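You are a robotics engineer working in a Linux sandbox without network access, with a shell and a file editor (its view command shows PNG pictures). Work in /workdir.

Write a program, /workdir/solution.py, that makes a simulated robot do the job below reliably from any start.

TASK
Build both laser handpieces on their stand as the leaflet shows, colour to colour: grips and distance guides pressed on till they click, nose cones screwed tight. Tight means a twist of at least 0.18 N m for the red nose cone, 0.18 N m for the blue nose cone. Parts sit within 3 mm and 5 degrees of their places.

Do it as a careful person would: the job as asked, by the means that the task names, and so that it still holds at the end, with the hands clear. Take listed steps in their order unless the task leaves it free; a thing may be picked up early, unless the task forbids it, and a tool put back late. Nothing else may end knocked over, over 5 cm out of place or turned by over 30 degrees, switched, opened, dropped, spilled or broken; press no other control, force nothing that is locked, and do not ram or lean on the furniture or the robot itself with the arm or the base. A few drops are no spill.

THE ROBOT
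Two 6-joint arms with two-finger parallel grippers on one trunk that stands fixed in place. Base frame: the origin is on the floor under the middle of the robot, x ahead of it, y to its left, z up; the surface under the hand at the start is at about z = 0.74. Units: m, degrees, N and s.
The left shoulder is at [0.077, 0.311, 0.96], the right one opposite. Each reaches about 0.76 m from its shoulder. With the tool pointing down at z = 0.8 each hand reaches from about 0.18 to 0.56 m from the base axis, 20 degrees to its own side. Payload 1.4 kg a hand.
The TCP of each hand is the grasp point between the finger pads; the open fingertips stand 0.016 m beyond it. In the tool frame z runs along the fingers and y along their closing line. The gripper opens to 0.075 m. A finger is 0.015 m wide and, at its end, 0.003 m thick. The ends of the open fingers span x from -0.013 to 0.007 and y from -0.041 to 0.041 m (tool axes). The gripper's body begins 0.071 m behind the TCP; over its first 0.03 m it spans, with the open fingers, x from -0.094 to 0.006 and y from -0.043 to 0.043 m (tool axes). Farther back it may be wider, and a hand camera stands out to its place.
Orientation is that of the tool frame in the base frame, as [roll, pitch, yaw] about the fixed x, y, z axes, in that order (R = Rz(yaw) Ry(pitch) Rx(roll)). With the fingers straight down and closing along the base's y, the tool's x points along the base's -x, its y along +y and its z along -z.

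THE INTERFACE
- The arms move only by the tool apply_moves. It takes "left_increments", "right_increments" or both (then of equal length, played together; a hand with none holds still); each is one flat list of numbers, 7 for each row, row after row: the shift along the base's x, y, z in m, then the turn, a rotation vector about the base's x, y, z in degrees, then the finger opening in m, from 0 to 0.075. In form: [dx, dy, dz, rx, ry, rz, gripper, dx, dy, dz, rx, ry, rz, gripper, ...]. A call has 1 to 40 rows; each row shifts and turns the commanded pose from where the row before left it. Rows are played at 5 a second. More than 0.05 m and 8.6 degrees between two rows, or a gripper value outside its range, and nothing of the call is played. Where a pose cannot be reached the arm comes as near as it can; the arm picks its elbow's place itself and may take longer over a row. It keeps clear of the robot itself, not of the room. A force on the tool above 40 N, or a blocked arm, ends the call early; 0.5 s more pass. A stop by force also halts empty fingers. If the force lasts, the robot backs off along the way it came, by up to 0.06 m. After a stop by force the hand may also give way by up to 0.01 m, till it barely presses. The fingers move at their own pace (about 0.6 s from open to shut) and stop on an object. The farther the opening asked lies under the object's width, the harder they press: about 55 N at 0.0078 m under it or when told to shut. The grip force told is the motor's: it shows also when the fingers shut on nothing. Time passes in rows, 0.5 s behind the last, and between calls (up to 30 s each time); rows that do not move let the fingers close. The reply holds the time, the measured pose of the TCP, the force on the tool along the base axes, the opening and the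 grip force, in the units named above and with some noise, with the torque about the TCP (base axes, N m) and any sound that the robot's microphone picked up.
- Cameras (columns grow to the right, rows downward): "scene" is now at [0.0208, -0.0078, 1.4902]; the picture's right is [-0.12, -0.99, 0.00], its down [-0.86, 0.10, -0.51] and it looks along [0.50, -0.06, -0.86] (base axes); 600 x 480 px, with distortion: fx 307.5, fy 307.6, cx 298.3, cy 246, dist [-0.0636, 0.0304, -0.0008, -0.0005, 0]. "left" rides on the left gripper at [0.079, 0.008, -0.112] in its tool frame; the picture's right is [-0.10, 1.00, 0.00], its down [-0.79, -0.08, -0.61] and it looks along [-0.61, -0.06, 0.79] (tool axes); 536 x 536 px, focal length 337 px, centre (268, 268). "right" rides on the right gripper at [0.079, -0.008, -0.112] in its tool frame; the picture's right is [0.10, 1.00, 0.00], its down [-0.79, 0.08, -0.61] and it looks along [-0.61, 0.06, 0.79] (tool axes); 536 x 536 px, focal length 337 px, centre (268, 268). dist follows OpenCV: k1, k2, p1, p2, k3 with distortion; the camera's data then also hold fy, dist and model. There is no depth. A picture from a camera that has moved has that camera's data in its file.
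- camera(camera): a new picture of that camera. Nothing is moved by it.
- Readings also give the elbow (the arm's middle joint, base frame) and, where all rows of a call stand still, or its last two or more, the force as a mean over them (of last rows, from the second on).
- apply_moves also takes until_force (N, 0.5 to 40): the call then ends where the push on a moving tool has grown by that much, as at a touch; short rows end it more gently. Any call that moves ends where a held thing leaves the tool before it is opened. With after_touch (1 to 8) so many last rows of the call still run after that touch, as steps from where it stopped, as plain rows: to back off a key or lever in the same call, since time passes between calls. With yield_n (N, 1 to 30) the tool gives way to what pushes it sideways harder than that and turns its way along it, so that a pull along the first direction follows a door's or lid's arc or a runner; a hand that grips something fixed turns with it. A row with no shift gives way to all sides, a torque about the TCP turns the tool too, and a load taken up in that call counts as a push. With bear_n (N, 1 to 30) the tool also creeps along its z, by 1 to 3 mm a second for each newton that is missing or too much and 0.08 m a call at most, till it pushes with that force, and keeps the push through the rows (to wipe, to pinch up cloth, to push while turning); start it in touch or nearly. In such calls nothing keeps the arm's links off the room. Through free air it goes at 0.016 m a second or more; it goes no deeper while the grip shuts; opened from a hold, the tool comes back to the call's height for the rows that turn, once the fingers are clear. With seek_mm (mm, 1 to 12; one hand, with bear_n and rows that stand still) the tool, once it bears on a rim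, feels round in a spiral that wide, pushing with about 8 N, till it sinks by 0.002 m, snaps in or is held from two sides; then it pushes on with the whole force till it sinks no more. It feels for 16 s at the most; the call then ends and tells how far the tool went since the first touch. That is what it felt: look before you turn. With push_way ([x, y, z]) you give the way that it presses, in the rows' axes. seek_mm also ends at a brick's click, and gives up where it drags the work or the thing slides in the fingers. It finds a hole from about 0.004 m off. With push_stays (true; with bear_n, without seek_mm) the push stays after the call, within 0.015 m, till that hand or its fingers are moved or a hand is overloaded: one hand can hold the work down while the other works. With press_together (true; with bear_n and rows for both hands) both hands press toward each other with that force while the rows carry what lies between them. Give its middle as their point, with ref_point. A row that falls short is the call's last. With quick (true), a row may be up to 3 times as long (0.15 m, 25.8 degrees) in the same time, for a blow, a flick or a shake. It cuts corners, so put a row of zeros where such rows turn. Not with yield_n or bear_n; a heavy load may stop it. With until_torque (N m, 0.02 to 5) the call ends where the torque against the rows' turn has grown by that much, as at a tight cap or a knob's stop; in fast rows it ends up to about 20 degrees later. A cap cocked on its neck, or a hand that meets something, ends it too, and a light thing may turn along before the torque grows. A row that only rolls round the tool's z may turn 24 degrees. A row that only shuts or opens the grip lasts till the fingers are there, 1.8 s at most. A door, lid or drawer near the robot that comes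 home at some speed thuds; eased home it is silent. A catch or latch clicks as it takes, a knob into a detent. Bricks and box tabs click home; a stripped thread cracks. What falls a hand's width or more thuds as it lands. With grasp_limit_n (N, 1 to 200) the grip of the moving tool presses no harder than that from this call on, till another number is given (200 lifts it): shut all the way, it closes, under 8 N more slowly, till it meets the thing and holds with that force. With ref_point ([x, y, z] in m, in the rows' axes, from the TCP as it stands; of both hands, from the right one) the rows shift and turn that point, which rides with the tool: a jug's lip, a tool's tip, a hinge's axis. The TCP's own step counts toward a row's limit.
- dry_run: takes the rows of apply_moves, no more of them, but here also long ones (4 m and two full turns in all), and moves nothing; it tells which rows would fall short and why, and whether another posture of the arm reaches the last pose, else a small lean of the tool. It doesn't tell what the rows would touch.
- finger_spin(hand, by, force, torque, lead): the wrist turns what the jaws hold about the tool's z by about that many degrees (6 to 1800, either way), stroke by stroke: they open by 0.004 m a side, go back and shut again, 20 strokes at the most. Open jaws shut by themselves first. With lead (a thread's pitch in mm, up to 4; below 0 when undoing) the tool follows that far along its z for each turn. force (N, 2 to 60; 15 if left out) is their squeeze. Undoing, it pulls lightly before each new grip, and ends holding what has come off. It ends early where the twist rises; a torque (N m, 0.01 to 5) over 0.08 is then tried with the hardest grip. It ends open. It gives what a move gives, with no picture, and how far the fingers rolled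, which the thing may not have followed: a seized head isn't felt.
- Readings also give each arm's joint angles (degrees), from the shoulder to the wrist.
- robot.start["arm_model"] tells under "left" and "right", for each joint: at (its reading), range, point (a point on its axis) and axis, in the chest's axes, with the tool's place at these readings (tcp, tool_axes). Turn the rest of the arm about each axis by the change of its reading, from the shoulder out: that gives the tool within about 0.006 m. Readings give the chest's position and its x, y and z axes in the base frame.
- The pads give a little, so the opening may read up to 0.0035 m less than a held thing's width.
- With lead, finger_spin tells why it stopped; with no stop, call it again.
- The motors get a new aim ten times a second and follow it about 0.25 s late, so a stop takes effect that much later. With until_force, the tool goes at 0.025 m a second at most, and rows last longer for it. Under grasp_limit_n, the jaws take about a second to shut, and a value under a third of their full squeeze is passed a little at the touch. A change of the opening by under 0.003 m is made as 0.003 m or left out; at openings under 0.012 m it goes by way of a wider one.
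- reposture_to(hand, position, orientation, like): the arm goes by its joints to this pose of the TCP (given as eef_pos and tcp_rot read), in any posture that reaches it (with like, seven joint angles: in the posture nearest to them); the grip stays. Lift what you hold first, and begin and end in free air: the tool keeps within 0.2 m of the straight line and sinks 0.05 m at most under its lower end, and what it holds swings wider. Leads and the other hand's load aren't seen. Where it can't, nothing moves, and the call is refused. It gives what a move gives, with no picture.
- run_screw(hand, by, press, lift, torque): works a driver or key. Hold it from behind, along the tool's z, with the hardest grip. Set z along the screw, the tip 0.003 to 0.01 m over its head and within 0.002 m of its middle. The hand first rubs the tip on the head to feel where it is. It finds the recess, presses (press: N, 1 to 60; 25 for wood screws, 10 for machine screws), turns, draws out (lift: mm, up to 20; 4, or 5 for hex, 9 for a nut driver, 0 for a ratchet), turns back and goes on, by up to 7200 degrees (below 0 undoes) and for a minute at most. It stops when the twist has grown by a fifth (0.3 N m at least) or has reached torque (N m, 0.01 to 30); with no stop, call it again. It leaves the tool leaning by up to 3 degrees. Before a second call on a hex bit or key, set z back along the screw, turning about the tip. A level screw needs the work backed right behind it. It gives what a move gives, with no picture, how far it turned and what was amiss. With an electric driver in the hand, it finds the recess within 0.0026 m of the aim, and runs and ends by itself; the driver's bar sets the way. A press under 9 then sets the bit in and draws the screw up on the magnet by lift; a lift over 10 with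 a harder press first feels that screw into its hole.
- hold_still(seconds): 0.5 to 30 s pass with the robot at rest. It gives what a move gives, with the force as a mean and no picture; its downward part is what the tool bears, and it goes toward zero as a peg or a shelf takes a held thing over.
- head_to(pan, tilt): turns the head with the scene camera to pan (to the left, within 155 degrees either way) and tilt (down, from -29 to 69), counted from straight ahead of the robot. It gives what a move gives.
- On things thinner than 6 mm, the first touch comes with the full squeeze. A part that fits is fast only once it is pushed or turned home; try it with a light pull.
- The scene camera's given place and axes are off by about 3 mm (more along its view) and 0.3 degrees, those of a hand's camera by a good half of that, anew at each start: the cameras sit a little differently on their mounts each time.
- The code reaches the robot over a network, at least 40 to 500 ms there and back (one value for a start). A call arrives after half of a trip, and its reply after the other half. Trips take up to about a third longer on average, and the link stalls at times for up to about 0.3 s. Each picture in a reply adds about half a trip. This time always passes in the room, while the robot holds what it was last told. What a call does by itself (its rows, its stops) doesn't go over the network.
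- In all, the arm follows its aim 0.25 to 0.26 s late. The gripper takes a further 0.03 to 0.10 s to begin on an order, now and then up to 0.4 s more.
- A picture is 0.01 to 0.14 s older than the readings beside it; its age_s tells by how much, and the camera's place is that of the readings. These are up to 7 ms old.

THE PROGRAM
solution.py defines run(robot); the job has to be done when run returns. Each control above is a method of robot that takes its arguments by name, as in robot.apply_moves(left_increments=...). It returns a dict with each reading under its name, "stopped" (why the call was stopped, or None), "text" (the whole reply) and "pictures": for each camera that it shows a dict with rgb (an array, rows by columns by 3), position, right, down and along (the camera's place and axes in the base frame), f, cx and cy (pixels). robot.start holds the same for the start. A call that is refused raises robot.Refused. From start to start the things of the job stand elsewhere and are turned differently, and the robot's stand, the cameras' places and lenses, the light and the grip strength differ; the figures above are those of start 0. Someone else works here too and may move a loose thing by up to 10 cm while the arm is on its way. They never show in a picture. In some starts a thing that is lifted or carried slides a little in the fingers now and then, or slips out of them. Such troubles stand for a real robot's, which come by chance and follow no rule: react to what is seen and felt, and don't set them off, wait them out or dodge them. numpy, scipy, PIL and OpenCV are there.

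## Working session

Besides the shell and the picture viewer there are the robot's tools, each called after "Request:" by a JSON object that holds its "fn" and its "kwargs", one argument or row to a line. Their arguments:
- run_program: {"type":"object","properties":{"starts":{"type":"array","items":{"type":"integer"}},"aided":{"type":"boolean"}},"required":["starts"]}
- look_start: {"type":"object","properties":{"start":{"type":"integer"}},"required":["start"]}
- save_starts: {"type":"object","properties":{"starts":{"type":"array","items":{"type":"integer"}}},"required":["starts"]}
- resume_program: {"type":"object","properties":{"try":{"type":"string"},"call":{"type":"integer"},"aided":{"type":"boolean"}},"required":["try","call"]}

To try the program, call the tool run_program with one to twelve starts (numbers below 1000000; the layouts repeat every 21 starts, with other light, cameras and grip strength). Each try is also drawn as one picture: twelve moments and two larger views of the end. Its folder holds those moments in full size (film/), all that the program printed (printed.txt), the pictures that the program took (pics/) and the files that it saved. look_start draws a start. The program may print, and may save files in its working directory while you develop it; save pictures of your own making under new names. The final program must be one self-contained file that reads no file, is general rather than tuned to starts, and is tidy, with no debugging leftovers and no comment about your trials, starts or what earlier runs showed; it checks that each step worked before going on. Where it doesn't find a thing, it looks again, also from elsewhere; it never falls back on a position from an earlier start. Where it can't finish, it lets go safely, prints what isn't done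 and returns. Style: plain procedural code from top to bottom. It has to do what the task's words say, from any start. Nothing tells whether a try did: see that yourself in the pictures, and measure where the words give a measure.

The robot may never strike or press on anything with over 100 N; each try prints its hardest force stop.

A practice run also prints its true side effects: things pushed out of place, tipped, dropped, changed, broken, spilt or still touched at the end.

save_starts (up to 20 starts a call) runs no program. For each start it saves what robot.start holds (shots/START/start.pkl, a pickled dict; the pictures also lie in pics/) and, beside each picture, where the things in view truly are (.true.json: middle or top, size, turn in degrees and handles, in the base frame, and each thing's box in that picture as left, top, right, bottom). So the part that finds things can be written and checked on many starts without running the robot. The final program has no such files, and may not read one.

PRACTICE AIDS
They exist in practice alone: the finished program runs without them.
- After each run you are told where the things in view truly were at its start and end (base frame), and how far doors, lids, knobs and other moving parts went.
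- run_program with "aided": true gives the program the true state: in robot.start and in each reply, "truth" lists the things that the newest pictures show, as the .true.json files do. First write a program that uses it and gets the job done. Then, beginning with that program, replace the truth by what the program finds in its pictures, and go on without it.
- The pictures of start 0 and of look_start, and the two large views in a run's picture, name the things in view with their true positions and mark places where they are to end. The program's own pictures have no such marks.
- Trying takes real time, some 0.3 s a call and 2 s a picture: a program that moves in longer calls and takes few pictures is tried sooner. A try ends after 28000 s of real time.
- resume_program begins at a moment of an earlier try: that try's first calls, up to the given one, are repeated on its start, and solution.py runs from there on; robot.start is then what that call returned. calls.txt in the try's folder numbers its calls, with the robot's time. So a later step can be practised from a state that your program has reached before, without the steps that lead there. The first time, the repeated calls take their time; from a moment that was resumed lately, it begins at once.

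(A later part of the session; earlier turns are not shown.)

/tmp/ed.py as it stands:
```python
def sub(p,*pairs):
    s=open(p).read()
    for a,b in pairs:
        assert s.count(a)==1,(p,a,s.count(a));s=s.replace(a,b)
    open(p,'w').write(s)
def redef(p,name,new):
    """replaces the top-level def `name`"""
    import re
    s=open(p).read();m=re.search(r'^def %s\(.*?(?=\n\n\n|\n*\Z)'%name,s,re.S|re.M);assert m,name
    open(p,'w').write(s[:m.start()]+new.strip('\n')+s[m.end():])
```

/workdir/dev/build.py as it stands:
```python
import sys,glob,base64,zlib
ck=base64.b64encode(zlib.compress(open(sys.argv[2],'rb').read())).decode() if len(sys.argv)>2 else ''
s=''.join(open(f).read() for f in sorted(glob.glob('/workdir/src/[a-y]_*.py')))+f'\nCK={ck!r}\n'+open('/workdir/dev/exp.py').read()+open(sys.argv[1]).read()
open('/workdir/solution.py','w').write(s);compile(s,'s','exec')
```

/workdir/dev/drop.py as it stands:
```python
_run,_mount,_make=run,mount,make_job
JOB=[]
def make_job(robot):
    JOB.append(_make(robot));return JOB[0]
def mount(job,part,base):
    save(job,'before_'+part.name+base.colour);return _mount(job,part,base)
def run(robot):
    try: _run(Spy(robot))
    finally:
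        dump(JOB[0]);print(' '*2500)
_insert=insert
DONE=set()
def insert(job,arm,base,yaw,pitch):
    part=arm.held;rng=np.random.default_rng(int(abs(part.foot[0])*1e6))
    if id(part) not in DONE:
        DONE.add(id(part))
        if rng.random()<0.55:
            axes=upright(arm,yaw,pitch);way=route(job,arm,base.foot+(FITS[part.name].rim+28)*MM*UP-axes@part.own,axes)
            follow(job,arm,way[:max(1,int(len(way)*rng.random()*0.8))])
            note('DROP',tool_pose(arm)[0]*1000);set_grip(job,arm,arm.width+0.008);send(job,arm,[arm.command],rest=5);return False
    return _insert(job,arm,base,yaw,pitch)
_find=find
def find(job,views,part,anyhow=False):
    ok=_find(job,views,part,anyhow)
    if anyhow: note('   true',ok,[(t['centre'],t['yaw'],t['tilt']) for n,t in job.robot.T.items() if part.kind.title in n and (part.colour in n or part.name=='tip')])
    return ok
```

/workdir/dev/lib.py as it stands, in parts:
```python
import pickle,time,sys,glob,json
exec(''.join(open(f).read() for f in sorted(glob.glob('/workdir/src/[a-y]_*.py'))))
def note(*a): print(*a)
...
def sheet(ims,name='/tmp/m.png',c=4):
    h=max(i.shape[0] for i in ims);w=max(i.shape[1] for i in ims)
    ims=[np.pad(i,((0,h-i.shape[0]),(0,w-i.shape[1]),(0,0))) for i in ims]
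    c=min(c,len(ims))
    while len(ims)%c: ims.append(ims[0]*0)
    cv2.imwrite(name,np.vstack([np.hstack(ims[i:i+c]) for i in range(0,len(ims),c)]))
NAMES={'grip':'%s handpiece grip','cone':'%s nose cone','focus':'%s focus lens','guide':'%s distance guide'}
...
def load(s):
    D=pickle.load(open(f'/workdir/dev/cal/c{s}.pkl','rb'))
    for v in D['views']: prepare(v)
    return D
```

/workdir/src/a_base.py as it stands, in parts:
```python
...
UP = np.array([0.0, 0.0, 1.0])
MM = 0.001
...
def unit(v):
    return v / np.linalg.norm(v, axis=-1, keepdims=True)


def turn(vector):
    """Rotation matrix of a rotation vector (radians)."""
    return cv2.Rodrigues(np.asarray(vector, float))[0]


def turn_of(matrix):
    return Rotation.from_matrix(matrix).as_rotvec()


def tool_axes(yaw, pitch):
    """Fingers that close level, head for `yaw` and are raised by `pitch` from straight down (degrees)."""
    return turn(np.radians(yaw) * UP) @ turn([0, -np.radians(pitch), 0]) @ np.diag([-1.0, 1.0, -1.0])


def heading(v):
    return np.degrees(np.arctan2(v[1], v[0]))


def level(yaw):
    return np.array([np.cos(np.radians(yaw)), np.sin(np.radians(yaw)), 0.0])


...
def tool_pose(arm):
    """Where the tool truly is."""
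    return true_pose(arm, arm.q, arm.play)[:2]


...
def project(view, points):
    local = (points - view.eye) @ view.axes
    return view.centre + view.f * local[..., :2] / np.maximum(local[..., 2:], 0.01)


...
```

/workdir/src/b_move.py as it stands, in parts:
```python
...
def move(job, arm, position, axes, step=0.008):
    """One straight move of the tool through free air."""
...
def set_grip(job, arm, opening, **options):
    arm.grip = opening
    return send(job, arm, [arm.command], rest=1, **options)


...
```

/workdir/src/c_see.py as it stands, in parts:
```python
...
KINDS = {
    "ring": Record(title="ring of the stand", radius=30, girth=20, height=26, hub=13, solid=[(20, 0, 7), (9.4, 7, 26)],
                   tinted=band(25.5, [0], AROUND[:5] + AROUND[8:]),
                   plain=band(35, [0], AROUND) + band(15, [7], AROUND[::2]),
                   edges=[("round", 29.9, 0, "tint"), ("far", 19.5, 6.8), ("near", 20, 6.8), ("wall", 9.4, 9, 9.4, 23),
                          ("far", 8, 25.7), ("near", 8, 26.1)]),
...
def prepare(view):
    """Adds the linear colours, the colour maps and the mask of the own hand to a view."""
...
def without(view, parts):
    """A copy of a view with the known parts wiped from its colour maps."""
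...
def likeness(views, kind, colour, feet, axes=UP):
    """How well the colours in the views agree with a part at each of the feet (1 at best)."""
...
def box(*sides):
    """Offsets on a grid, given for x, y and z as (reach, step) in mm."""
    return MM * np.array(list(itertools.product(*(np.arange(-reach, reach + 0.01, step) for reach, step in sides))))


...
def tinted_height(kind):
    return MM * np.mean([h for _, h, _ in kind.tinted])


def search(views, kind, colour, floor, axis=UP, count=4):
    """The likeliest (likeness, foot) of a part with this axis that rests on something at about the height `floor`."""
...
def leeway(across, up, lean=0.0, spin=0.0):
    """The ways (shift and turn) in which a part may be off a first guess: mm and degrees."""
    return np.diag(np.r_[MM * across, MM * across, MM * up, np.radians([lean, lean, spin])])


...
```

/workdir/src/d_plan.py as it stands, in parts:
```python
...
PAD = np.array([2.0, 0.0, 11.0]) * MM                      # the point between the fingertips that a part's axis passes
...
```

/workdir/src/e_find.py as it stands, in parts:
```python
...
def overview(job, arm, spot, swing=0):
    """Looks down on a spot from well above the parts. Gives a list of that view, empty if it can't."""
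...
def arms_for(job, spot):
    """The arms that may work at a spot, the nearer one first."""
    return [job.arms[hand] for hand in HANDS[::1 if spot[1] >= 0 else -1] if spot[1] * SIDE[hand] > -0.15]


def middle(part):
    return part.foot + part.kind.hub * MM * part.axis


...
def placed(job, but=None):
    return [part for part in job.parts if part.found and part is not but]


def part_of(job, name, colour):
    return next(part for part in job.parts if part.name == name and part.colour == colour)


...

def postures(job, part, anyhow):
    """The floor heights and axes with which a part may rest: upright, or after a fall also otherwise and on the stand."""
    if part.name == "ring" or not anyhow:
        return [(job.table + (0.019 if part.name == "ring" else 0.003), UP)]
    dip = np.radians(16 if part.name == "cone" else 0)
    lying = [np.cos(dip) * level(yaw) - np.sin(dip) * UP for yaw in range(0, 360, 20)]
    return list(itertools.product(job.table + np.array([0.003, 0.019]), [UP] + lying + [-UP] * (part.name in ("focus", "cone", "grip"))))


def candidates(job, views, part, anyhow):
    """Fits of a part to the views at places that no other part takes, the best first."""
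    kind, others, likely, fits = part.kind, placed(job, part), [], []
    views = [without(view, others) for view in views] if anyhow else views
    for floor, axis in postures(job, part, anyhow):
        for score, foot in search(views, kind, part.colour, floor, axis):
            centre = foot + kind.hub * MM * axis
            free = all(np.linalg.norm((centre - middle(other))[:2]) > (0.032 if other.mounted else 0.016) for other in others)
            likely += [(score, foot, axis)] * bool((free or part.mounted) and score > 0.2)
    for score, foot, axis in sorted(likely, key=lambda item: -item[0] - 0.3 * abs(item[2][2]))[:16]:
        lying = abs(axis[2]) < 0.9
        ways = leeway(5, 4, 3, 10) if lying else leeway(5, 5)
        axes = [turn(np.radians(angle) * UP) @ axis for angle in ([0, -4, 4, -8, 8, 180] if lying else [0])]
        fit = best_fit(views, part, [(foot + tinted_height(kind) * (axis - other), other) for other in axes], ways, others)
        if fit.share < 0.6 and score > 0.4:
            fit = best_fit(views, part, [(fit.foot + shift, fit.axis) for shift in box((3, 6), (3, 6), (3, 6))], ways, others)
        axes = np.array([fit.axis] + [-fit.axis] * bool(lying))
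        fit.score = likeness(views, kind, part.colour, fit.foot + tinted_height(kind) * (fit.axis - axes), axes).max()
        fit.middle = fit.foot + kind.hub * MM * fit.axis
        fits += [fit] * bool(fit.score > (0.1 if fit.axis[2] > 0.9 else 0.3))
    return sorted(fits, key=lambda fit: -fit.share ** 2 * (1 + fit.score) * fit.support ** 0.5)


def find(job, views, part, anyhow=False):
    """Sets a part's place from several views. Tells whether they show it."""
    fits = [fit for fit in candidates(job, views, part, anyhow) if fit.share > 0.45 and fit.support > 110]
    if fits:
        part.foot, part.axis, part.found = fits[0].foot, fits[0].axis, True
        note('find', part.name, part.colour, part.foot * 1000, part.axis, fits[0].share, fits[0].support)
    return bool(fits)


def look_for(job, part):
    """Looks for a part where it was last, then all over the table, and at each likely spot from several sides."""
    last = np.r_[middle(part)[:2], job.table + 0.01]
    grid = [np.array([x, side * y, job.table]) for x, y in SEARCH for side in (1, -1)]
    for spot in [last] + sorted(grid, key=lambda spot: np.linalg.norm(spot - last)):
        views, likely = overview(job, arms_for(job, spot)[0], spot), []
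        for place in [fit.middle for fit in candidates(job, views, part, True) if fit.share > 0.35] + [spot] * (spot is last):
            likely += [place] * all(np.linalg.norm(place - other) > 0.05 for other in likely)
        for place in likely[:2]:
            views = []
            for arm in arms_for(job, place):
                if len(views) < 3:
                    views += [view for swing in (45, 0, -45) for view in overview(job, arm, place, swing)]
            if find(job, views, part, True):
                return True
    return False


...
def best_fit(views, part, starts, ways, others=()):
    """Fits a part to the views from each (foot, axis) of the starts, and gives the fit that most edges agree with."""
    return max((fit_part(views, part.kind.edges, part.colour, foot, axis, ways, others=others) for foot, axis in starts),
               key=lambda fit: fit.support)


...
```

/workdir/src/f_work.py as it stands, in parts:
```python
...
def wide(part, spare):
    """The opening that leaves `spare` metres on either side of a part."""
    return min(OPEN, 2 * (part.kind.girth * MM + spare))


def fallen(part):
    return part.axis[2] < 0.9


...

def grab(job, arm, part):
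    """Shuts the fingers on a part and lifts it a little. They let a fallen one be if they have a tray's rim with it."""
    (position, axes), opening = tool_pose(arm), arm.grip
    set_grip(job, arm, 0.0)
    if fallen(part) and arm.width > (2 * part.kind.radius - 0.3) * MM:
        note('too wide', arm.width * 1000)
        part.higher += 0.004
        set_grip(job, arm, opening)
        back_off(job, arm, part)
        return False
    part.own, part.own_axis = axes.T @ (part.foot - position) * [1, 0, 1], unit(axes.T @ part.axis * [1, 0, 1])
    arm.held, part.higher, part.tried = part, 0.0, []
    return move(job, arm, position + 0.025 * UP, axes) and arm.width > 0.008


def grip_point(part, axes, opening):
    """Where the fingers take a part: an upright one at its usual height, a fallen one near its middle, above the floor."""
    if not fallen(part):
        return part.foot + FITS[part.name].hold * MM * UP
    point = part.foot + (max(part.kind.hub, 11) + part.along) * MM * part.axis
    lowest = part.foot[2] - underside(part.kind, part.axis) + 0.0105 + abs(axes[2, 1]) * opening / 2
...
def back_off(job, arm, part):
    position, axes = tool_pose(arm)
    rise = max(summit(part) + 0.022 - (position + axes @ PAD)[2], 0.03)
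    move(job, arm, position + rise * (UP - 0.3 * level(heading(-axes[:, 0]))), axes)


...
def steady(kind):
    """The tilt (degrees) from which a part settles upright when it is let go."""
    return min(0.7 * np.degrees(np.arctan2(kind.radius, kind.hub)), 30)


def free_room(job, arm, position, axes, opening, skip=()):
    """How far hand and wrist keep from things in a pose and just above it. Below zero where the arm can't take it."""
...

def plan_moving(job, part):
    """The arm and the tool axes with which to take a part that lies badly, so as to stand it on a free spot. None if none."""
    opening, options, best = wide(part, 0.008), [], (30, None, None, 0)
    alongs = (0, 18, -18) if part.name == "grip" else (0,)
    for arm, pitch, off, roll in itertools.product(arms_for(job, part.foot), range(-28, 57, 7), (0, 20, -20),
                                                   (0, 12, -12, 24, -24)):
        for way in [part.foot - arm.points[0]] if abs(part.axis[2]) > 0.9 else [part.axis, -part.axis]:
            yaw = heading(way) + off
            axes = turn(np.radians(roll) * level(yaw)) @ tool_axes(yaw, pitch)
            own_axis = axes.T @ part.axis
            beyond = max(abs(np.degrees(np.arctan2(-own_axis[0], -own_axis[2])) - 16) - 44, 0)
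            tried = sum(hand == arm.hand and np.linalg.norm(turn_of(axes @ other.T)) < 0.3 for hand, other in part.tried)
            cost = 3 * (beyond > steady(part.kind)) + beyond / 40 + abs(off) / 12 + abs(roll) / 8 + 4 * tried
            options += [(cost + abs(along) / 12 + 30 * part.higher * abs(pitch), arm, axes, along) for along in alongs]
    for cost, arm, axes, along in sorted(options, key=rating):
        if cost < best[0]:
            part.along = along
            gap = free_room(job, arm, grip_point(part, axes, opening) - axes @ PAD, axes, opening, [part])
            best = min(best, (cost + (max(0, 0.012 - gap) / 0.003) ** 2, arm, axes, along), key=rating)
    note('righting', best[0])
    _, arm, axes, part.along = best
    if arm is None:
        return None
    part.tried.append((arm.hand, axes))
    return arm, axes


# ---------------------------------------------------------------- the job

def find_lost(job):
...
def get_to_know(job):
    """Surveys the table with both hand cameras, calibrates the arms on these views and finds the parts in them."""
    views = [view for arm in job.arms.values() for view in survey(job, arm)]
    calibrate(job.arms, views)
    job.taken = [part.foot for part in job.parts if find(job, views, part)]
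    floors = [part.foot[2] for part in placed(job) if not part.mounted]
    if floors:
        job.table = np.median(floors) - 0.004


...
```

```bash
cd /workdir && sed -n '/^DROP/,$p' runs/035_start130/printed.txt | grep -v "^route\|there" | head -70 | cut -c1-150; cat /tmp/ls.py /tmp/v2.py; python3 /tmp/ls.py runs/035_start130 | sed -n '20,60p'
```

```text
DROP [503.39 -87.88 868.03]
   #121 heard: thud
lost it
stack grip [ 0.53  1.27 -1.21] 0.82 152.18
gap [ 0.16 -0.12 -1.32] 0.33 ([0.447, -0.103], 123.0, 90, [0.738, 0.763])
find focus red [ 436.17 -110.14  751.95] [ 0.83  0.55 -0.01] 0.87 292.11
   true True [([0.447, -0.103, 0.751], 123.0, 90)]
righting 2.08
loose [-2.36  1.35  0.1 ] 0.81 0.77
loose [ 0.68 -1.45  0.01] 0.85 0.77
grasp [-1.16 -2.42 11.37]
lost it
stack grip [-1.78 -0.07  0.26] 0.99 54.70
gap [0. 0. 0.] 0.00 ([0.446, -0.102], 125.0, 90, [0.738, 0.763])
find focus red [ 435.58 -109.48  751.87] [ 0.81  0.58 -0.01] 0.86 290.59
   true True [([0.446, -0.102, 0.751], 125.0, 90)]
righting 2.09
loose [-2.53  1.48 -0.02] 0.77 0.77
loose [ 0.83 -1.32  0.02] 0.71 0.77
grasp [-1.94 -1.84 11.33]
lost it
stack grip [-0.62 -0.6   0.07] 0.99 60.44
gap [0. 0. 0.] 0.00 ([0.444, -0.099], 127.0, 90, [0.738, 0.763])
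find focus red [ 433.26 -106.79  752.08] [ 0.79  0.61 -0.01] 0.80 267.54
   true True [([0.444, -0.099, 0.751], 127.0, 90)]
righting 3.86
loose [-2.14  1.79  0.04] 0.79 0.77
loose [ 1.33 -2.03 -0.03] 0.74 0.77
grasp [-2.77 -3.66 10.39]
lost it
stack grip [ 3.33 -3.    0.02] 0.50 4.00
gap [0. 0. 0.] 0.00 ([0.444, -0.101], 112.0, 90, [0.738, 0.763])
find focus red [ 431.81 -106.21  752.18] [ 0.92  0.38 -0.01] 0.86 290.02
   true True [([0.444, -0.101, 0.751], 112.0, 90)]
righting 2.08
loose [-2.15  1.84  0.12] 0.76 0.77
loose [ 0.9  -1.92  0.05] 0.72 0.77
grasp [-3.09 -1.43  8.78]
lost it
stack grip [-2.57 -2.51  0.02] 0.76 19.00
gap [0. 0. 0.] 0.00 ([0.442, -0.099], 118.0, 90, [0.736, 0.765])
find focus red [ 430.67 -105.59  751.8 ] [ 0.88  0.48 -0.01] 0.83 279.88
   true True [([0.442, -0.099, 0.751], 118.0, 90)]
righting 2.09
loose [-1.86 -0.32  0.11] 0.76 0.77
loose [0.61 0.06 0.22] 0.70 0.77
grasp [-2.63 -3.18 11.51]
lost it
stack grip [-1.94 -2.51  0.08] 0.80 20.00
gap [0. 0. 0.] 0.00 ([0.443, -0.1], 124.0, 90, [0.736, 0.766])
find focus red [ 431.85 -107.62  751.89] [ 0.83  0.56 -0.01] 0.87 291.69
   true True [([0.443, -0.1, 0.751], 124.0, 90)]
righting 2.32
loose [-1.66 -0.41  0.09] 0.79 0.77
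loose [0.42 0.42 0.08] 0.78 0.77
grasp [-2.77 -3.25 14.48]
lost it
stack grip [-1.81 -3.21  0.03] 0.93 25.00
gap [0. 0. 0.] 0.00 ([0.442, -0.1], 125.0, 90, [0.736, 0.766])
find focus red [ 431.54 -107.45  751.87] [ 0.82  0.57 -0.  ] 0.87 292.96
   true True [([0.442, -0.1, 0.751], 125.0, 90)]
righting 2.84
loose [-1.44 -0.5   0.03] 0.80 0.77
loose [0.13 0.18 0.03] 0.73 0.77
grasp [-2.58 -3.92 11.16]
lost it
stack grip [-1.24 -3.41  0.06] 0.93 26.00
gap [0. 0. 0.] 0.00 ([0.442, -0.1], 125.0, 90, [0.736, 0.766])
find focus red [ 431.52 -107.24  751.84] [ 0.82  0.57 -0.01] 0.86 289.07
   true True [([0.442, -0.1, 0.751], 125.0, 90)]
exec(open('/workdir/dev/lib.py').read())
L=pickle.load(open(glob.glob('/workdir/runs/'+sys.argv[1])[0]+'/log.pkl','rb'))
print(' '.join(f"{i}:{v.tag[:2]}{'' if v.held is None else '*'+v.held.colour[0]}" for i,v in enumerate(L['pics'])))
exec(open('/workdir/dev/lib.py').read())
ims=[]
for a in sys.argv[1:]:
    run,idx=a.split(':')
    L=pickle.load(open(glob.glob('/workdir/runs/'+run)[0]+'/log.pkl','rb'));print(run,len(L['pics']))
    for i in idx.split(','):
        v=L['pics'][int(i)];im=v.rgb[...,::-1].copy();cv2.putText(im,f'{run} {i} c{v.call} {v.tag}',(5,20),0,0.6,(0,255,255),2);ims.append(im)
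sheet(ims,c=3)Traceback (most recent call last):
  File "/tmp/ls.py", line 2, in <module>
    L=pickle.load(open(glob.glob('/workdir/runs/'+sys.argv[1])[0]+'/log.pkl','rb'))
                       ~~~~~~~~~~~~~~~~~~~~~~~~~~~~~~~~~~~~~~~^^^
IndexError: list index out of range
```

```bash
cd /workdir && python3 /tmp/ls.py 035_start130; python3 /tmp/v2.py 035_start130:36,37,38,39,40,41
```

```text
0: 1: 2: 3: 4: 5: 6: 7: 8: 9: 10: 11: 12: 13: 14:gr 15:gr 16:gr 17:gr*r 18:gr*r 19:gr 20:gr 21:gr 22:gr*b 23:gr*b 24:fo 25:fo 26:fo 27:fo*r 28:fo 29:fo 30:fo 31:fo 32:fo 33:fo 34:fo 35:fo 36:fo 37:fo 38:fo 39:fo 40:fo 41:fo 42:fo 43:fo 44:fo 45:fo 46:fo 47:fo 48:fo 49:fo 50:fo 51:fo 52:fo 53:fo 54:fo 55:fo 56:fo 57:fo 58:fo 59:fo 60:fo 61:fo 62:fo 63:fo 64:fo 65:fo 66:fo 67:fo 68:fo 69:fo 70:fo 71:fo 72:fo 73:fo 74:fo 75:fo 76:fo 77:fo 78:fo 79:fo 80:fo 81:fo 82:fo 83:fo 84:fo 85:fo 86:fo 87:fo 88:fo 89:fo 90:fo 91:fo 92:fo 93:fo 94:fo 95:fo 96:fo 97:fo 98:fo 99:fo 100:fo 101:fo 102:fo 103:fo 104:fo 105:fo 106:fo 107:fo 108:fo 109:fo 110:fo 111:fo 112:fo 113:fo 114:fo 115:fo 116:fo 117:fo 118:fo 119:fo 120:fo 121:fo 122:fo 123:fo 124:fo 125:fo 126:fo 127:fo 128:fo 129:fo 130:fo 131:fo 132:fo 133:fo 134:fo 135:fo 136:fo 137:fo 138:fo 139:fo 140:fo 141:fo 142:fo 143:fo 144:fo 145:fo 146:fo 147:fo 148:fo
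035_start130 149
```

View /tmp/m.png

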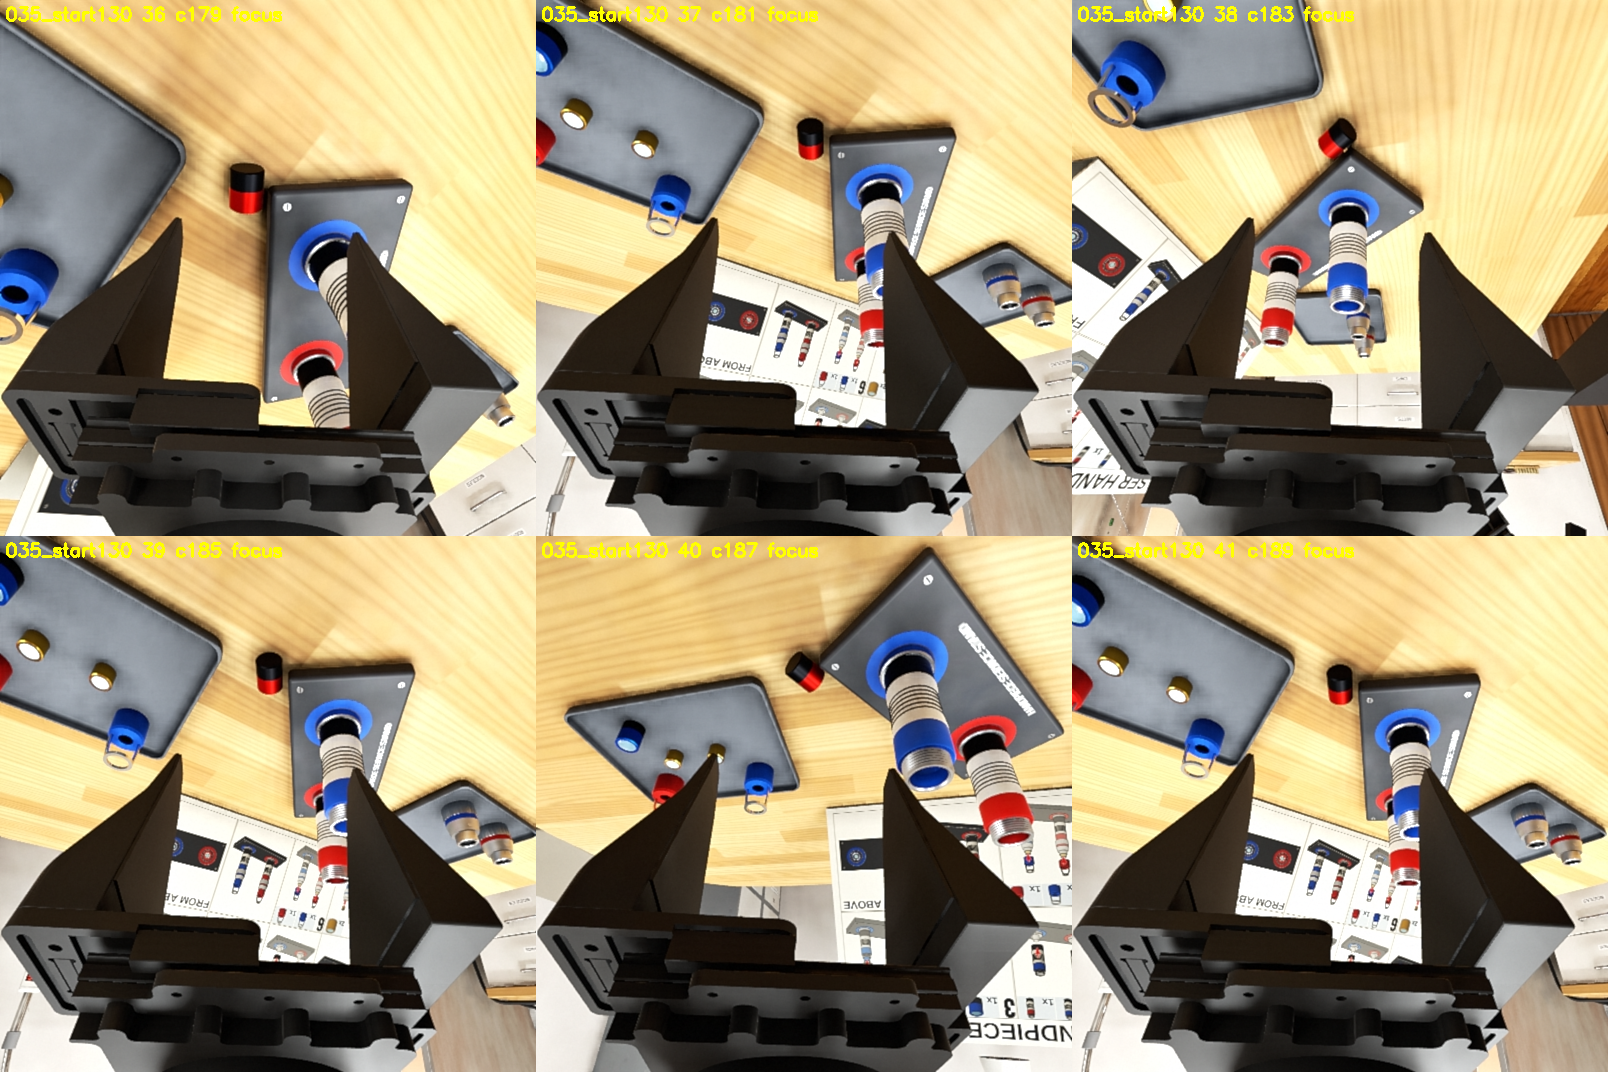

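```bash
cd /workdir && cat > /tmp/e3.py <<'E'
exec(open('/tmp/ed.py').read())
B,D,E_,F,A,C=['/workdir/src/'+n for n in('b_move.py','d_plan.py','e_find.py','f_work.py','a_base.py','c_see.py')]
redef(F,'grab','''
def grab(job, arm, part):
    """Shuts the fingers on a part and lifts it a little. They let a fallen one be if they have a tray's rim with it."""
    (position, axes), opening = tool_pose(arm), arm.grip
    endwise = abs(axes[:, 1] @ part.axis) > 0.7
    set_grip(job, arm, 0.0)
    if fallen(part) and arm.width > ((part.kind.height if endwise else 2 * part.kind.radius) - 0.3) * MM:
        note('too wide', arm.width * 1000)
        part.higher += 0.004
        set_grip(job, arm, opening)
        back_off(job, arm, part)
        return False
    centred = [1, endwise, 1]
    part.own, part.own_axis = axes.T @ (part.foot - position) * centred, unit(axes.T @ part.axis * centred)
    arm.held = part
    if not (move(job, arm, position + 0.025 * UP, axes) and arm.width > 0.008):
        return False
    part.higher, part.tried = 0.0, []
    return True
''')
redef(F,'plan_moving','''
def plan_moving(job, part):
    """The arm and the tool axes with which to take a part that lies badly, so as to stand it on a free spot. None if none.

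    A lens that the fingers have missed may lie against something, and is then taken by its ends."""
    opening, options, best = wide(part, 0.008), [], (30, None, None, 0)
    alongs = (0, 18, -18) if part.name == "grip" else (0,)
    line = np.cross(UP, part.axis) if part.name in ("focus", "tip") and len(part.tried) % 2 else part.axis
    for arm, pitch, off, roll in itertools.product(arms_for(job, part.foot), range(-28, 57, 7), (0, 20, -20),
                                                   (0, 12, -12, 24, -24)):
        for way in [part.foot - arm.points[0]] if abs(part.axis[2]) > 0.97 else [line, -line]:
            yaw = heading(way) + off
            axes = turn(np.radians(roll) * level(yaw)) @ tool_axes(yaw, pitch)
            own_axis = axes.T @ part.axis
            beyond = max(abs(np.degrees(np.arctan2(-own_axis[0], -own_axis[2])) - 16) - 44, 0)
            turning = 3 * (beyond > steady(part.kind)) + beyond / 40 if line is part.axis else abs(pitch) / 20
            tried = sum(hand == arm.hand and np.linalg.norm(turn_of(axes @ other.T)) < 0.3 for hand, other in part.tried)
            cost = turning + abs(off) / 12 + abs(roll) / 8 + 4 * tried + 30 * part.higher * abs(pitch)
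            options += [(cost + abs(along) / 12, arm, axes, along) for along in alongs]
    for cost, arm, axes, along in sorted(options, key=rating):
        if cost < best[0]:
            part.along = along
            gap = free_room(job, arm, grip_point(part, axes, opening) - axes @ PAD, axes, opening, [part])
            best = min(best, (cost + (max(0, 0.012 - gap) / 0.003) ** 2, arm, axes, along), key=rating)
    note('righting', best[0])
    _, arm, axes, part.along = best
    part.tried.append((arm and arm.hand, axes))
    return arm and (arm, axes)
''')
sub(F,('''    part.tried.append((arm and arm.hand, axes))
    return arm and (arm, axes)''','''    if arm is None:
        return None
    part.tried.append((arm.hand, axes))
    return arm, axes'''),('return part.axis[2] < 0.9','return part.axis[2] < 0.97'))
redef(E_,'postures','''
def postures(job, part, way):
    """The floor heights and axes with which a part may rest: "upright", "fallen" in any way, or "leaning" on something."""
    if part.name == "ring" or way == "upright":
        return [(job.table + (0.019 if part.name == "ring" else 0.003), UP)]
    tilts = np.radians([106 if part.name == "cone" else 90] if way == "fallen" else [25, 45, 70, 108, 130, 155])
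    axes = [np.sin(tilt) * level(yaw) + np.cos(tilt) * UP for tilt in tilts for yaw in range(0, 360, 20)]
    if way == "leaning":
        return [(job.table + 0.006, axis) for axis in axes]
    axes = [UP] + axes + [-UP] * (part.name in ("focus", "cone", "grip"))
    return list(itertools.product(job.table + np.array([0.003, 0.019]), axes))
''')
redef(E_,'candidates','''
def candidates(job, views, part, way):
    """Fits of a part to the views at places that no other part takes, the best first."""
    kind, others, likely, fits = part.kind, placed(job, part), [], []
    views = views if way == "upright" else [without(view, others) for view in views]
    for floor, axis in postures(job, part, way):
        for score, foot in search(views, kind, part.colour, floor, axis):
            centre = foot + kind.hub * MM * axis
            free = all(np.linalg.norm((centre - middle(other))[:2]) > (0.032 if other.mounted else 0.016) for other in others)
            likely += [(score + 0.3 * (abs(axis[2]) == 1), score, foot, axis)] * bool((free or part.mounted) and score > 0.2)
    for _, score, foot, axis in sorted(likely, key=rating, reverse=True)[:24 if way == "leaning" else 16]:
        ways, axes, tilted = leeway(5, 5), [axis], bool(abs(axis[2]) < 1)
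        if tilted:
            ways = leeway(5, 4, 3, 10)
            axes += [turn(np.radians(angle) * UP) @ axis for angle in (-4, 4, -8, 8, 180)]
            axes += [turn(np.radians(angle) * unit(np.cross(UP, axis))) @ axis for angle in (-7, 7) if way == "leaning"]
        fit = best_fit(views, part, [(foot + tinted_height(kind) * (axis - other), other) for other in axes], ways, others)
        if fit.share < 0.6 and score > 0.4:
            fit = best_fit(views, part, [(fit.foot + shift, fit.axis) for shift in box((3, 6), (3, 6), (3, 6))], ways, others)
        axes = np.array([fit.axis] + [-fit.axis] * tilted)
        fit.score = likeness(views, kind, part.colour, fit.foot + tinted_height(kind) * (fit.axis - axes), axes).max()
        fit.middle = fit.foot + kind.hub * MM * fit.axis
        fits += [fit] * bool(fit.score > (0.1 if fit.axis[2] == 1 else 0.3))
    return sorted(fits, key=merit, reverse=True)


def merit(fit):
    return fit.share ** 2 * (1 + fit.score) * fit.support ** 0.5
''')
redef(E_,'find','''
def find(job, views, part, ways):
    """Sets a part's place from several views, trying the ways of resting in turn. Tells whether the views show it."""
    fits = []
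    for way in ways:
        if all(fit.share < 0.6 for fit in fits):
            fits += [fit for fit in candidates(job, views, part, way) if fit.share > 0.45 and fit.support > 110]
    if fits:
        fit = max(fits, key=merit)
        part.foot, part.axis, part.found = fit.foot, fit.axis, True
        note('find', part.name, part.colour, part.foot * 1000, part.axis, fit.share, fit.support)
    return bool(fits)
''')
sub(E_,('candidates(job, views, part, True) if fit.share > 0.35] + [spot] * (spot is last):','XX'),
('''        views, likely = overview(job, arms_for(job, spot)[0], spot), []
        for place in [fit.middle for fit in XX''','''        fits, likely = candidates(job, overview(job, arms_for(job, spot)[0], spot), part, "fallen"), []
        for place in [fit.middle for fit in fits if fit.share > 0.35] + [spot] * (spot is last):'''),
('find(job, views, part, True)','find(job, views, part, ("fallen", "leaning"))'))
sub(F,('if find(job, views, part)]','if find(job, views, part, ["upright"])]'))
sub('/workdir/dev/drop.py',('anyhow=False','anyhow'),('if anyhow:','if len(anyhow)>1:'))
E
python3 /tmp/e3.py && cat > /tmp/t5.py <<'E'
exec(open('/workdir/dev/lib.py').read())
def note(*a): pass
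for spec in sys.argv[1:]:
    run,n,c=spec.split(':')
    L=pickle.load(open(f'/workdir/runs/{run}/log.pkl','rb'));V=L['pics'][14:];done=0
    for i in range(len(V)-2):
        vs=V[i:i+3];t=vs[2].T[NAMES[n]%c];cen=np.array(t['centre'])
        if any(v.held is not None for v in vs) or t['tilt'] in (0,90,106,180) or t['tilt']<10: continue
        if max(np.linalg.norm(np.cross(v.tool_axes[:,2],cen-v.tool)) for v in vs)>0.06 or min(np.linalg.norm(a.tool-b.tool) for a,b in itertools.combinations(vs,2))<0.03: continue
        if min(np.linalg.norm(cen-v.tool) for v in vs)<0.1: continue
        job=Record(table=0.74,parts=[Record(name=a,kind=KINDS[a],colour=b,foot=f,axis=UP,found=f is not None and (a,b)!=(n,c),mounted=a=='ring') for a,b,f in vs[0].parts])
        part=part_of(job,n,c);vs=[prepare(v) for v in vs]
        for way in('fallen','leaning'):
            t0=time.time();F=candidates(job,vs,part,way)
            print(run,i+14,n,c,way,cen,t['tilt'],'%.0fs'%(time.time()-t0),[(round(np.degrees(np.arccos(f.axis[2]))),((f.foot+f.axis*part.kind.height*MM/2-cen)*1000).round().tolist(),round(float(f.share),2),round(float(f.score),2),int(f.support)) for f in F[:1]+[f for f in F if f.axis@F[0].axis<0.7][:1]],flush=True)
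        done+=1
        if done>=3: break
E
python3 /tmp/t5.py 035_start129:grip:red 033_start132:grip:blue > /tmp/a.txt & python3 /tmp/t5.py 035_start128:cone:blue > /tmp/b.txt; wait; cat /tmp/a.txt /tmp/b.txt
```

```text
035_start129 43 grip red fallen [0.52 0.27 0.79] 32 4s [(180, [216.0, -253.0, 13.0], 0.25, 0.31, 75), (0, [178.0, -177.0, -3.0], 0.21, 0.19, 57)]
035_start129 43 grip red leaning [0.52 0.27 0.79] 32 20s [(31, [-3.0, -1.0, -2.0], 0.79, 0.75, 478), (47, [-13.0, -19.0, -1.0], 0.24, 0.51, 157)]
035_start129 67 grip red fallen [0.52 0.27 0.79] 32 6s [(0, [-13.0, -2.0, -8.0], 0.26, 0.53, 125), (89, [-3.0, -26.0, -4.0], 0.17, 0.32, 113)]
035_start129 67 grip red leaning [0.52 0.27 0.79] 32 19s [(31, [-3.0, -2.0, -3.0], 0.87, 0.7, 545), (59, [8.0, 11.0, -16.0], 0.22, 0.42, 137)]
035_start128 101 cone blue fallen [0.48 0.36 0.77] 130 7s [(117, [-1.0, -0.0, -2.0], 0.41, 0.39, 214)]
035_start128 101 cone blue leaning [0.48 0.36 0.77] 130 17s [(130, [-4.0, -2.0, 3.0], 0.7, 0.66, 403), (62, [-5.0, -6.0, 4.0], 0.41, 0.51, 181)]
035_start128 106 cone blue fallen [0.48 0.36 0.77] 130 7s [(117, [-1.0, -0.0, -2.0], 0.38, 0.33, 198), (0, [-6.0, -11.0, 19.0], 0.28, 0.25, 130)]
035_start128 106 cone blue leaning [0.48 0.36 0.77] 130 18s [(130, [-4.0, -2.0, 3.0], 0.71, 0.66, 405), (36, [-2.0, -9.0, 8.0], 0.38, 0.48, 175)]
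035_start128 116 cone blue fallen [0.48 0.36 0.77] 130 7s [(120, [-3.0, 0.0, 2.0], 0.41, 0.56, 235), (0, [-7.0, -11.0, 17.0], 0.25, 0.17, 112)]
035_start128 116 cone blue leaning [0.48 0.36 0.77] 130 17s [(129, [-4.0, -1.0, 3.0], 0.71, 0.65, 405), (40, [-8.0, -12.0, 15.0], 0.46, 0.41, 211)]
```

```bash
cd /workdir && cat > /tmp/t6.py <<'E'
exec(open('/workdir/dev/lib.py').read())
L=pickle.load(open(f'/workdir/runs/035_start128/log.pkl','rb'));V=L['pics'];ims=[]
for i,v in enumerate(V):
    if v.tag!='tip' or v.held is not None: continue
    for k in('tip lens0',):
        t=v.T.get(k)
        if t and np.linalg.norm(t['centre']-v.eye)<0.19 and t['tilt'] in(0,180):
            c=project(v,np.array(t['centre']))
            if not(40<c[0]<490 and 40<c[1]<380): continue
            M=np.array([[-4,0,4*(c[0]+35)],[0,-4,4*(c[1]+35)]]);im=cv2.warpAffine(v.rgb[...,::-1],M,(280,280),flags=cv2.INTER_CUBIC)
            cv2.putText(im,f"{i} tilt {t['tilt']}",(5,20),0,0.6,(0,255,255),2);ims.append(im)
sheet(ims,c=5)
E
python3 /tmp/t6.py
```

```text
(no output)
```

View /tmp/m.png

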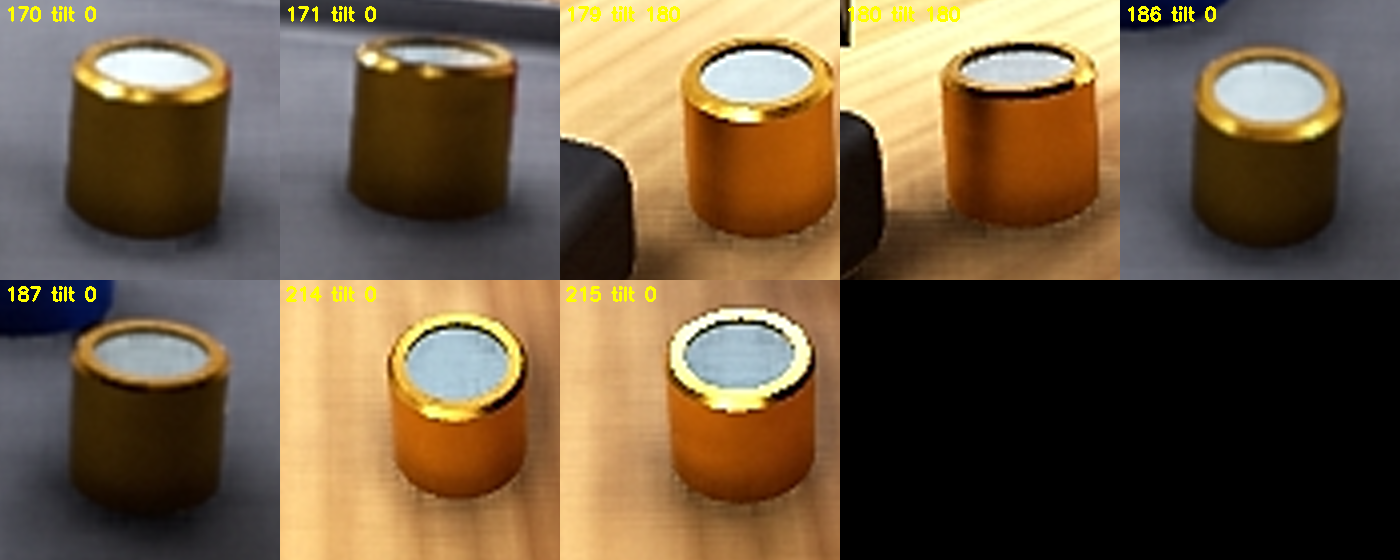

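```bash
cd /workdir && python3 dev/build.py dev/drop.py
```

```text
(no output)
```

Request:
{"fn": "run_program", "kwargs": {
  "starts": [129,130,134,135,136,137],
  "aided": true
}}

```text
start 129: the program ran to its end; ended at 2651 s after 1252 calls; force stops 1, the hardest at 47 N; side effects: none; picture: runs/036_start129/film.png
truly, at the start (base frame, m): handpiece stand middle [0.446, 0.066, 0.762], turned -76.0 degrees; red focus lens middle [0.48, -0.145, 0.757], turned -90.0 degrees; tip lens middle [0.525, -0.165, 0.752], turned -90.0 degrees; blue focus lens middle [0.48, -0.235, 0.757], turned -90.0 degrees; tip lens middle [0.525, -0.215, 0.752], turned -90.0 degrees; red handpiece grip middle [0.565, 0.286, 0.792], turned -88.0 degrees; red nose cone middle [0.483, 0.374, 0.77], turned -88.0 degrees; red distance guide middle [0.57, -0.248, 0.771], turned -90.0 degrees; blue handpiece grip middle [0.563, 0.376, 0.792], turned -88.0 degrees; blue nose cone middle [0.485, 0.284, 0.77], turned -88.0 degrees; blue distance guide middle [0.57, -0.132, 0.771], turned -90.0 degrees; grip tray middle [0.524, 0.33, 0.747], turned -88.0 degrees; optics tray middle [0.525, -0.19, 0.747], turned -90.0 degrees
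truly, at the end (base frame, m): handpiece stand middle [0.387, 0.056, 0.762], turned -41.0 degrees; tip lens middle [0.347, 0.099, 0.906], turned -133.0 degrees; tip lens middle [0.505, -0.012, 0.749], turned -51.0 degrees; red handpiece grip middle [0.347, 0.099, 0.816], turned -83.0 degrees; red nose cone middle [0.347, 0.099, 0.878], turned -111.0 degrees; red distance guide middle [0.57, -0.248, 0.771], turned -90.0 degrees; blue handpiece grip middle [0.435, 0.023, 0.816], turned 49.0 degrees; blue nose cone middle [0.435, 0.023, 0.878], turned -107.0 degrees; blue distance guide middle [0.57, -0.132, 0.771], turned -90.0 degrees; grip tray middle [0.524, 0.33, 0.747], turned -89.0 degrees; optics tray middle [0.525, -0.19, 0.747], turned -90.0 degrees

start 130: the program ran to its end; ended at 1479 s after 729 calls; force stops 0; side effects: hp guide blue on the floor; picture: runs/036_start130/film.png
truly, at the start (base frame, m): handpiece stand middle [0.494, 0.016, 0.762], turned -142.0 degrees; red focus lens middle [0.48, -0.195, 0.757], turned -90.0 degrees; tip lens middle [0.525, -0.215, 0.752], turned -90.0 degrees; blue focus lens middle [0.48, -0.285, 0.757], turned -90.0 degrees; tip lens middle [0.525, -0.265, 0.752], turned -90.0 degrees; red handpiece grip middle [0.564, 0.211, 0.792], turned -93.0 degrees; red nose cone middle [0.489, 0.305, 0.77], turned -93.0 degrees; red distance guide middle [0.57, -0.298, 0.771], turned -90.0 degrees; blue handpiece grip middle [0.569, 0.301, 0.792], turned -93.0 degrees; blue nose cone middle [0.484, 0.215, 0.77], turned -93.0 degrees; blue distance guide middle [0.57, -0.182, 0.771], turned -90.0 degrees; optics tray middle [0.525, -0.24, 0.747], turned -90.0 degrees; grip tray middle [0.527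, 0.258, 0.747], turned -93.0 degrees
truly, at the end (base frame, m): handpiece stand middle [0.494, 0.016, 0.762], turned -142.0 degrees; tip lens middle [0.452, -0.024, 0.906], turned -62.0 degrees; red handpiece grip middle [0.544, 0.047, 0.816], turned -113.0 degrees; red nose cone middle [0.544, 0.047, 0.878], turned 123.0 degrees; red distance guide middle [0.544, 0.047, 0.919], turned -53.0 degrees; blue handpiece grip middle [0.452, -0.024, 0.816], turned -135.0 degrees; blue nose cone middle [0.452, -0.024, 0.878], turned -166.0 degrees; grip tray middle [0.526, 0.258, 0.747], turned -93.0 degrees; optics tray middle [0.525, -0.24, 0.747], turned -90.0 degrees

start 134: the program ran to its end; ended at 1461 s after 802 calls; force stops 0; side effects: none; picture: runs/036_start134/film.png
truly, at the start (base frame, m): handpiece stand middle [0.517, -0.034, 0.762], turned -3.0 degrees; red focus lens middle [0.48, -0.195, 0.757], turned -90.0 degrees; tip lens middle [0.525, -0.215, 0.752], turned -90.0 degrees; blue focus lens middle [0.48, -0.285, 0.757], turned -90.0 degrees; tip lens middle [0.525, -0.265, 0.752], turned -90.0 degrees; red handpiece grip middle [0.564, 0.225, 0.792], turned -95.0 degrees; red nose cone middle [0.493, 0.322, 0.77], turned -95.0 degrees; red distance guide middle [0.57, -0.298, 0.771], turned -90.0 degrees; blue handpiece grip middle [0.573, 0.315, 0.792], turned -95.0 degrees; blue nose cone middle [0.485, 0.233, 0.77], turned -95.0 degrees; blue distance guide middle [0.57, -0.182, 0.771], turned -90.0 degrees; grip tray middle [0.529, 0.274, 0.747], turned -95.0 degrees; optics tray middle [0.525, -0.24, 0.747], turned -90.0 degrees
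truly, at the end (base frame, m): handpiece stand middle [0.517, -0.034, 0.762], turned -3.0 degrees; tip lens middle [0.575, -0.031, 0.906], turned -58.0 degrees; tip lens middle [0.459, -0.025, 0.906], turned 73.0 degrees; red handpiece grip middle [0.459, -0.025, 0.816], turned -130.0 degrees; red nose cone middle [0.459, -0.025, 0.878], turned 138.0 degrees; red distance guide middle [0.459, -0.025, 0.919], turned -84.0 degrees; blue handpiece grip middle [0.575, -0.032, 0.816], turned -134.0 degrees; blue nose cone middle [0.575, -0.032, 0.878], turned -159.0 degrees; blue distance guide middle [0.575, -0.032, 0.919], turned -72.0 degrees; grip tray middle [0.529, 0.272, 0.747], turned -95.0 degrees; optics tray middle [0.525, -0.24, 0.747], turned -90.0 degrees

start 135: the program ran to its end; ended at 2010 s after 869 calls; force stops 0; side effects: none; picture: runs/036_start135/film.png
truly, at the start (base frame, m): handpiece stand middle [0.5, -0.033, 0.762], turned 59.0 degrees; red focus lens middle [0.43, -0.245, 0.757], turned -90.0 degrees; tip lens middle [0.475, -0.265, 0.752], turned -90.0 degrees; blue focus lens middle [0.43, -0.335, 0.757], turned -90.0 degrees; tip lens middle [0.475, -0.315, 0.752], turned -90.0 degrees; red handpiece grip middle [0.515, 0.165, 0.792], turned -90.0 degrees; red nose cone middle [0.435, 0.255, 0.77], turned -90.0 degrees; red distance guide middle [0.52, -0.348, 0.771], turned -90.0 degrees; blue handpiece grip middle [0.515, 0.255, 0.792], turned -90.0 degrees; blue nose cone middle [0.435, 0.165, 0.77], turned -90.0 degrees; blue distance guide middle [0.52, -0.232, 0.771], turned -90.0 degrees; optics tray middle [0.475, -0.29, 0.747], turned -90.0 degrees; grip tray middle [0.475, 0.21, 0.747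], turned -90.0 degrees
truly, at the end (base frame, m): handpiece stand middle [0.5, -0.033, 0.762], turned 59.0 degrees; tip lens middle [0.476, -0.265, 0.752], turned -90.0 degrees; blue focus lens middle [0.526, 0.02, 0.865], turned -49.0 degrees; tip lens middle [0.479, -0.319, 0.752], turned -92.0 degrees; red handpiece grip middle [0.465, -0.08, 0.816], turned 128.0 degrees; red nose cone middle [0.465, -0.08, 0.878], turned -147.0 degrees; red distance guide middle [0.52, -0.348, 0.771], turned -90.0 degrees; blue handpiece grip middle [0.525, 0.02, 0.816], turned -115.0 degrees; blue nose cone middle [0.294, 0.039, 0.766], turned -135.0 degrees; blue distance guide middle [0.52, -0.232, 0.771], turned -90.0 degrees; optics tray middle [0.475, -0.29, 0.747], turned -90.0 degrees; grip tray middle [0.475, 0.21, 0.747], turned -90.0 degrees

start 136: the program ran to its end; ended at 5139 s after 2682 calls; force stops 4, the hardest at 42 N; side effects: none; picture: runs/036_start136/film.png
truly, at the start (base frame, m): handpiece stand middle [0.488, 0.005, 0.762], turned -103.0 degrees; red focus lens middle [0.481, -0.199, 0.757], turned -89.0 degrees; tip lens middle [0.526, -0.219, 0.752], turned -89.0 degrees; blue focus lens middle [0.482, -0.289, 0.757], turned -89.0 degrees; tip lens middle [0.527, -0.269, 0.752], turned -89.0 degrees; red handpiece grip middle [0.563, 0.222, 0.792], turned -100.0 degrees; red nose cone middle [0.501, 0.325, 0.77], turned -100.0 degrees; red distance guide middle [0.572, -0.301, 0.771], turned -89.0 degrees; blue handpiece grip middle [0.579, 0.31, 0.792], turned -100.0 degrees; blue nose cone middle [0.484, 0.236, 0.77], turned -100.0 degrees; blue distance guide middle [0.571, -0.185, 0.771], turned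 -89.0 degrees; grip tray middle [0.532, 0.273, 0.747], turned -100.0 degrees; optics tray middle [0.527, -0.244, 0.747], turned -89.0 degrees
truly, at the end (base frame, m): handpiece stand middle [0.489, 0.005, 0.762], turned -103.0 degrees; tip lens middle [0.362, -0.183, 0.749], turned -27.0 degrees; red handpiece grip middle [0.507, 0.06, 0.816], turned -154.0 degrees; red nose cone middle [0.507, 0.06, 0.878], turned -145.0 degrees; red distance guide middle [0.507, 0.06, 0.919], turned 59.0 degrees; blue handpiece grip middle [0.482, -0.053, 0.816], turned -147.0 degrees; blue nose cone middle [0.482, -0.053, 0.878], turned -154.0 degrees; blue distance guide middle [0.482, -0.053, 0.919], turned -143.0 degrees; grip tray middle [0.532, 0.273, 0.747], turned -100.0 degrees; optics tray middle [0.527, -0.244, 0.747], turned -89.0 degrees

start 137: the program ran to its end; ended at 1167 s after 586 calls; force stops 3, the hardest at 44 N; side effects: hp cone blue on the floor; picture: runs/036_start137/film.png
truly, at the start (base frame, m): handpiece stand middle [0.455, 0.1, 0.762], turned 162.0 degrees; red focus lens middle [0.479, -0.112, 0.757], turned -83.0 degrees; tip lens middle [0.526, -0.127, 0.752], turned -83.0 degrees; blue focus lens middle [0.49, -0.201, 0.757], turned -83.0 degrees; tip lens middle [0.532, -0.176, 0.752], turned -83.0 degrees; red handpiece grip middle [0.568, 0.338, 0.792], turned -88.0 degrees; red nose cone middle [0.484, 0.424, 0.77], turned -88.0 degrees; red distance guide middle [0.581, -0.204, 0.771], turned -83.0 degrees; blue handpiece grip middle [0.564, 0.428, 0.792], turned -88.0 degrees; blue nose cone middle [0.488, 0.334, 0.77], turned -88.0 degrees; blue distance guide middle [0.567, -0.088, 0.771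], turned -83.0 degrees; grip tray middle [0.526, 0.381, 0.747], turned -88.0 degrees; optics tray middle [0.529, -0.151, 0.747], turned -83.0 degrees
truly, at the end (base frame, m): handpiece stand middle [0.455, 0.1, 0.762], turned 162.0 degrees; tip lens middle [0.526, -0.127, 0.752], turned -83.0 degrees; blue focus lens middle [0.397, 0.113, 0.865], turned -38.0 degrees; tip lens middle [0.532, -0.176, 0.752], turned -83.0 degrees; red handpiece grip middle [0.508, 0.076, 0.816], turned -121.0 degrees; red nose cone middle [0.508, 0.076, 0.878], turned -152.0 degrees; red distance guide middle [0.581, -0.204, 0.771], turned -83.0 degrees; blue handpiece grip middle [0.398, 0.113, 0.816], turned -130.0 degrees; blue distance guide middle [0.567, -0.088, 0.771], turned -83.0 degrees; grip tray middle [0.526, 0.381, 0.747], turned -88.0 degrees; optics tray middle [0.529, -0.151, 0.747], turned -83.0 degrees
```

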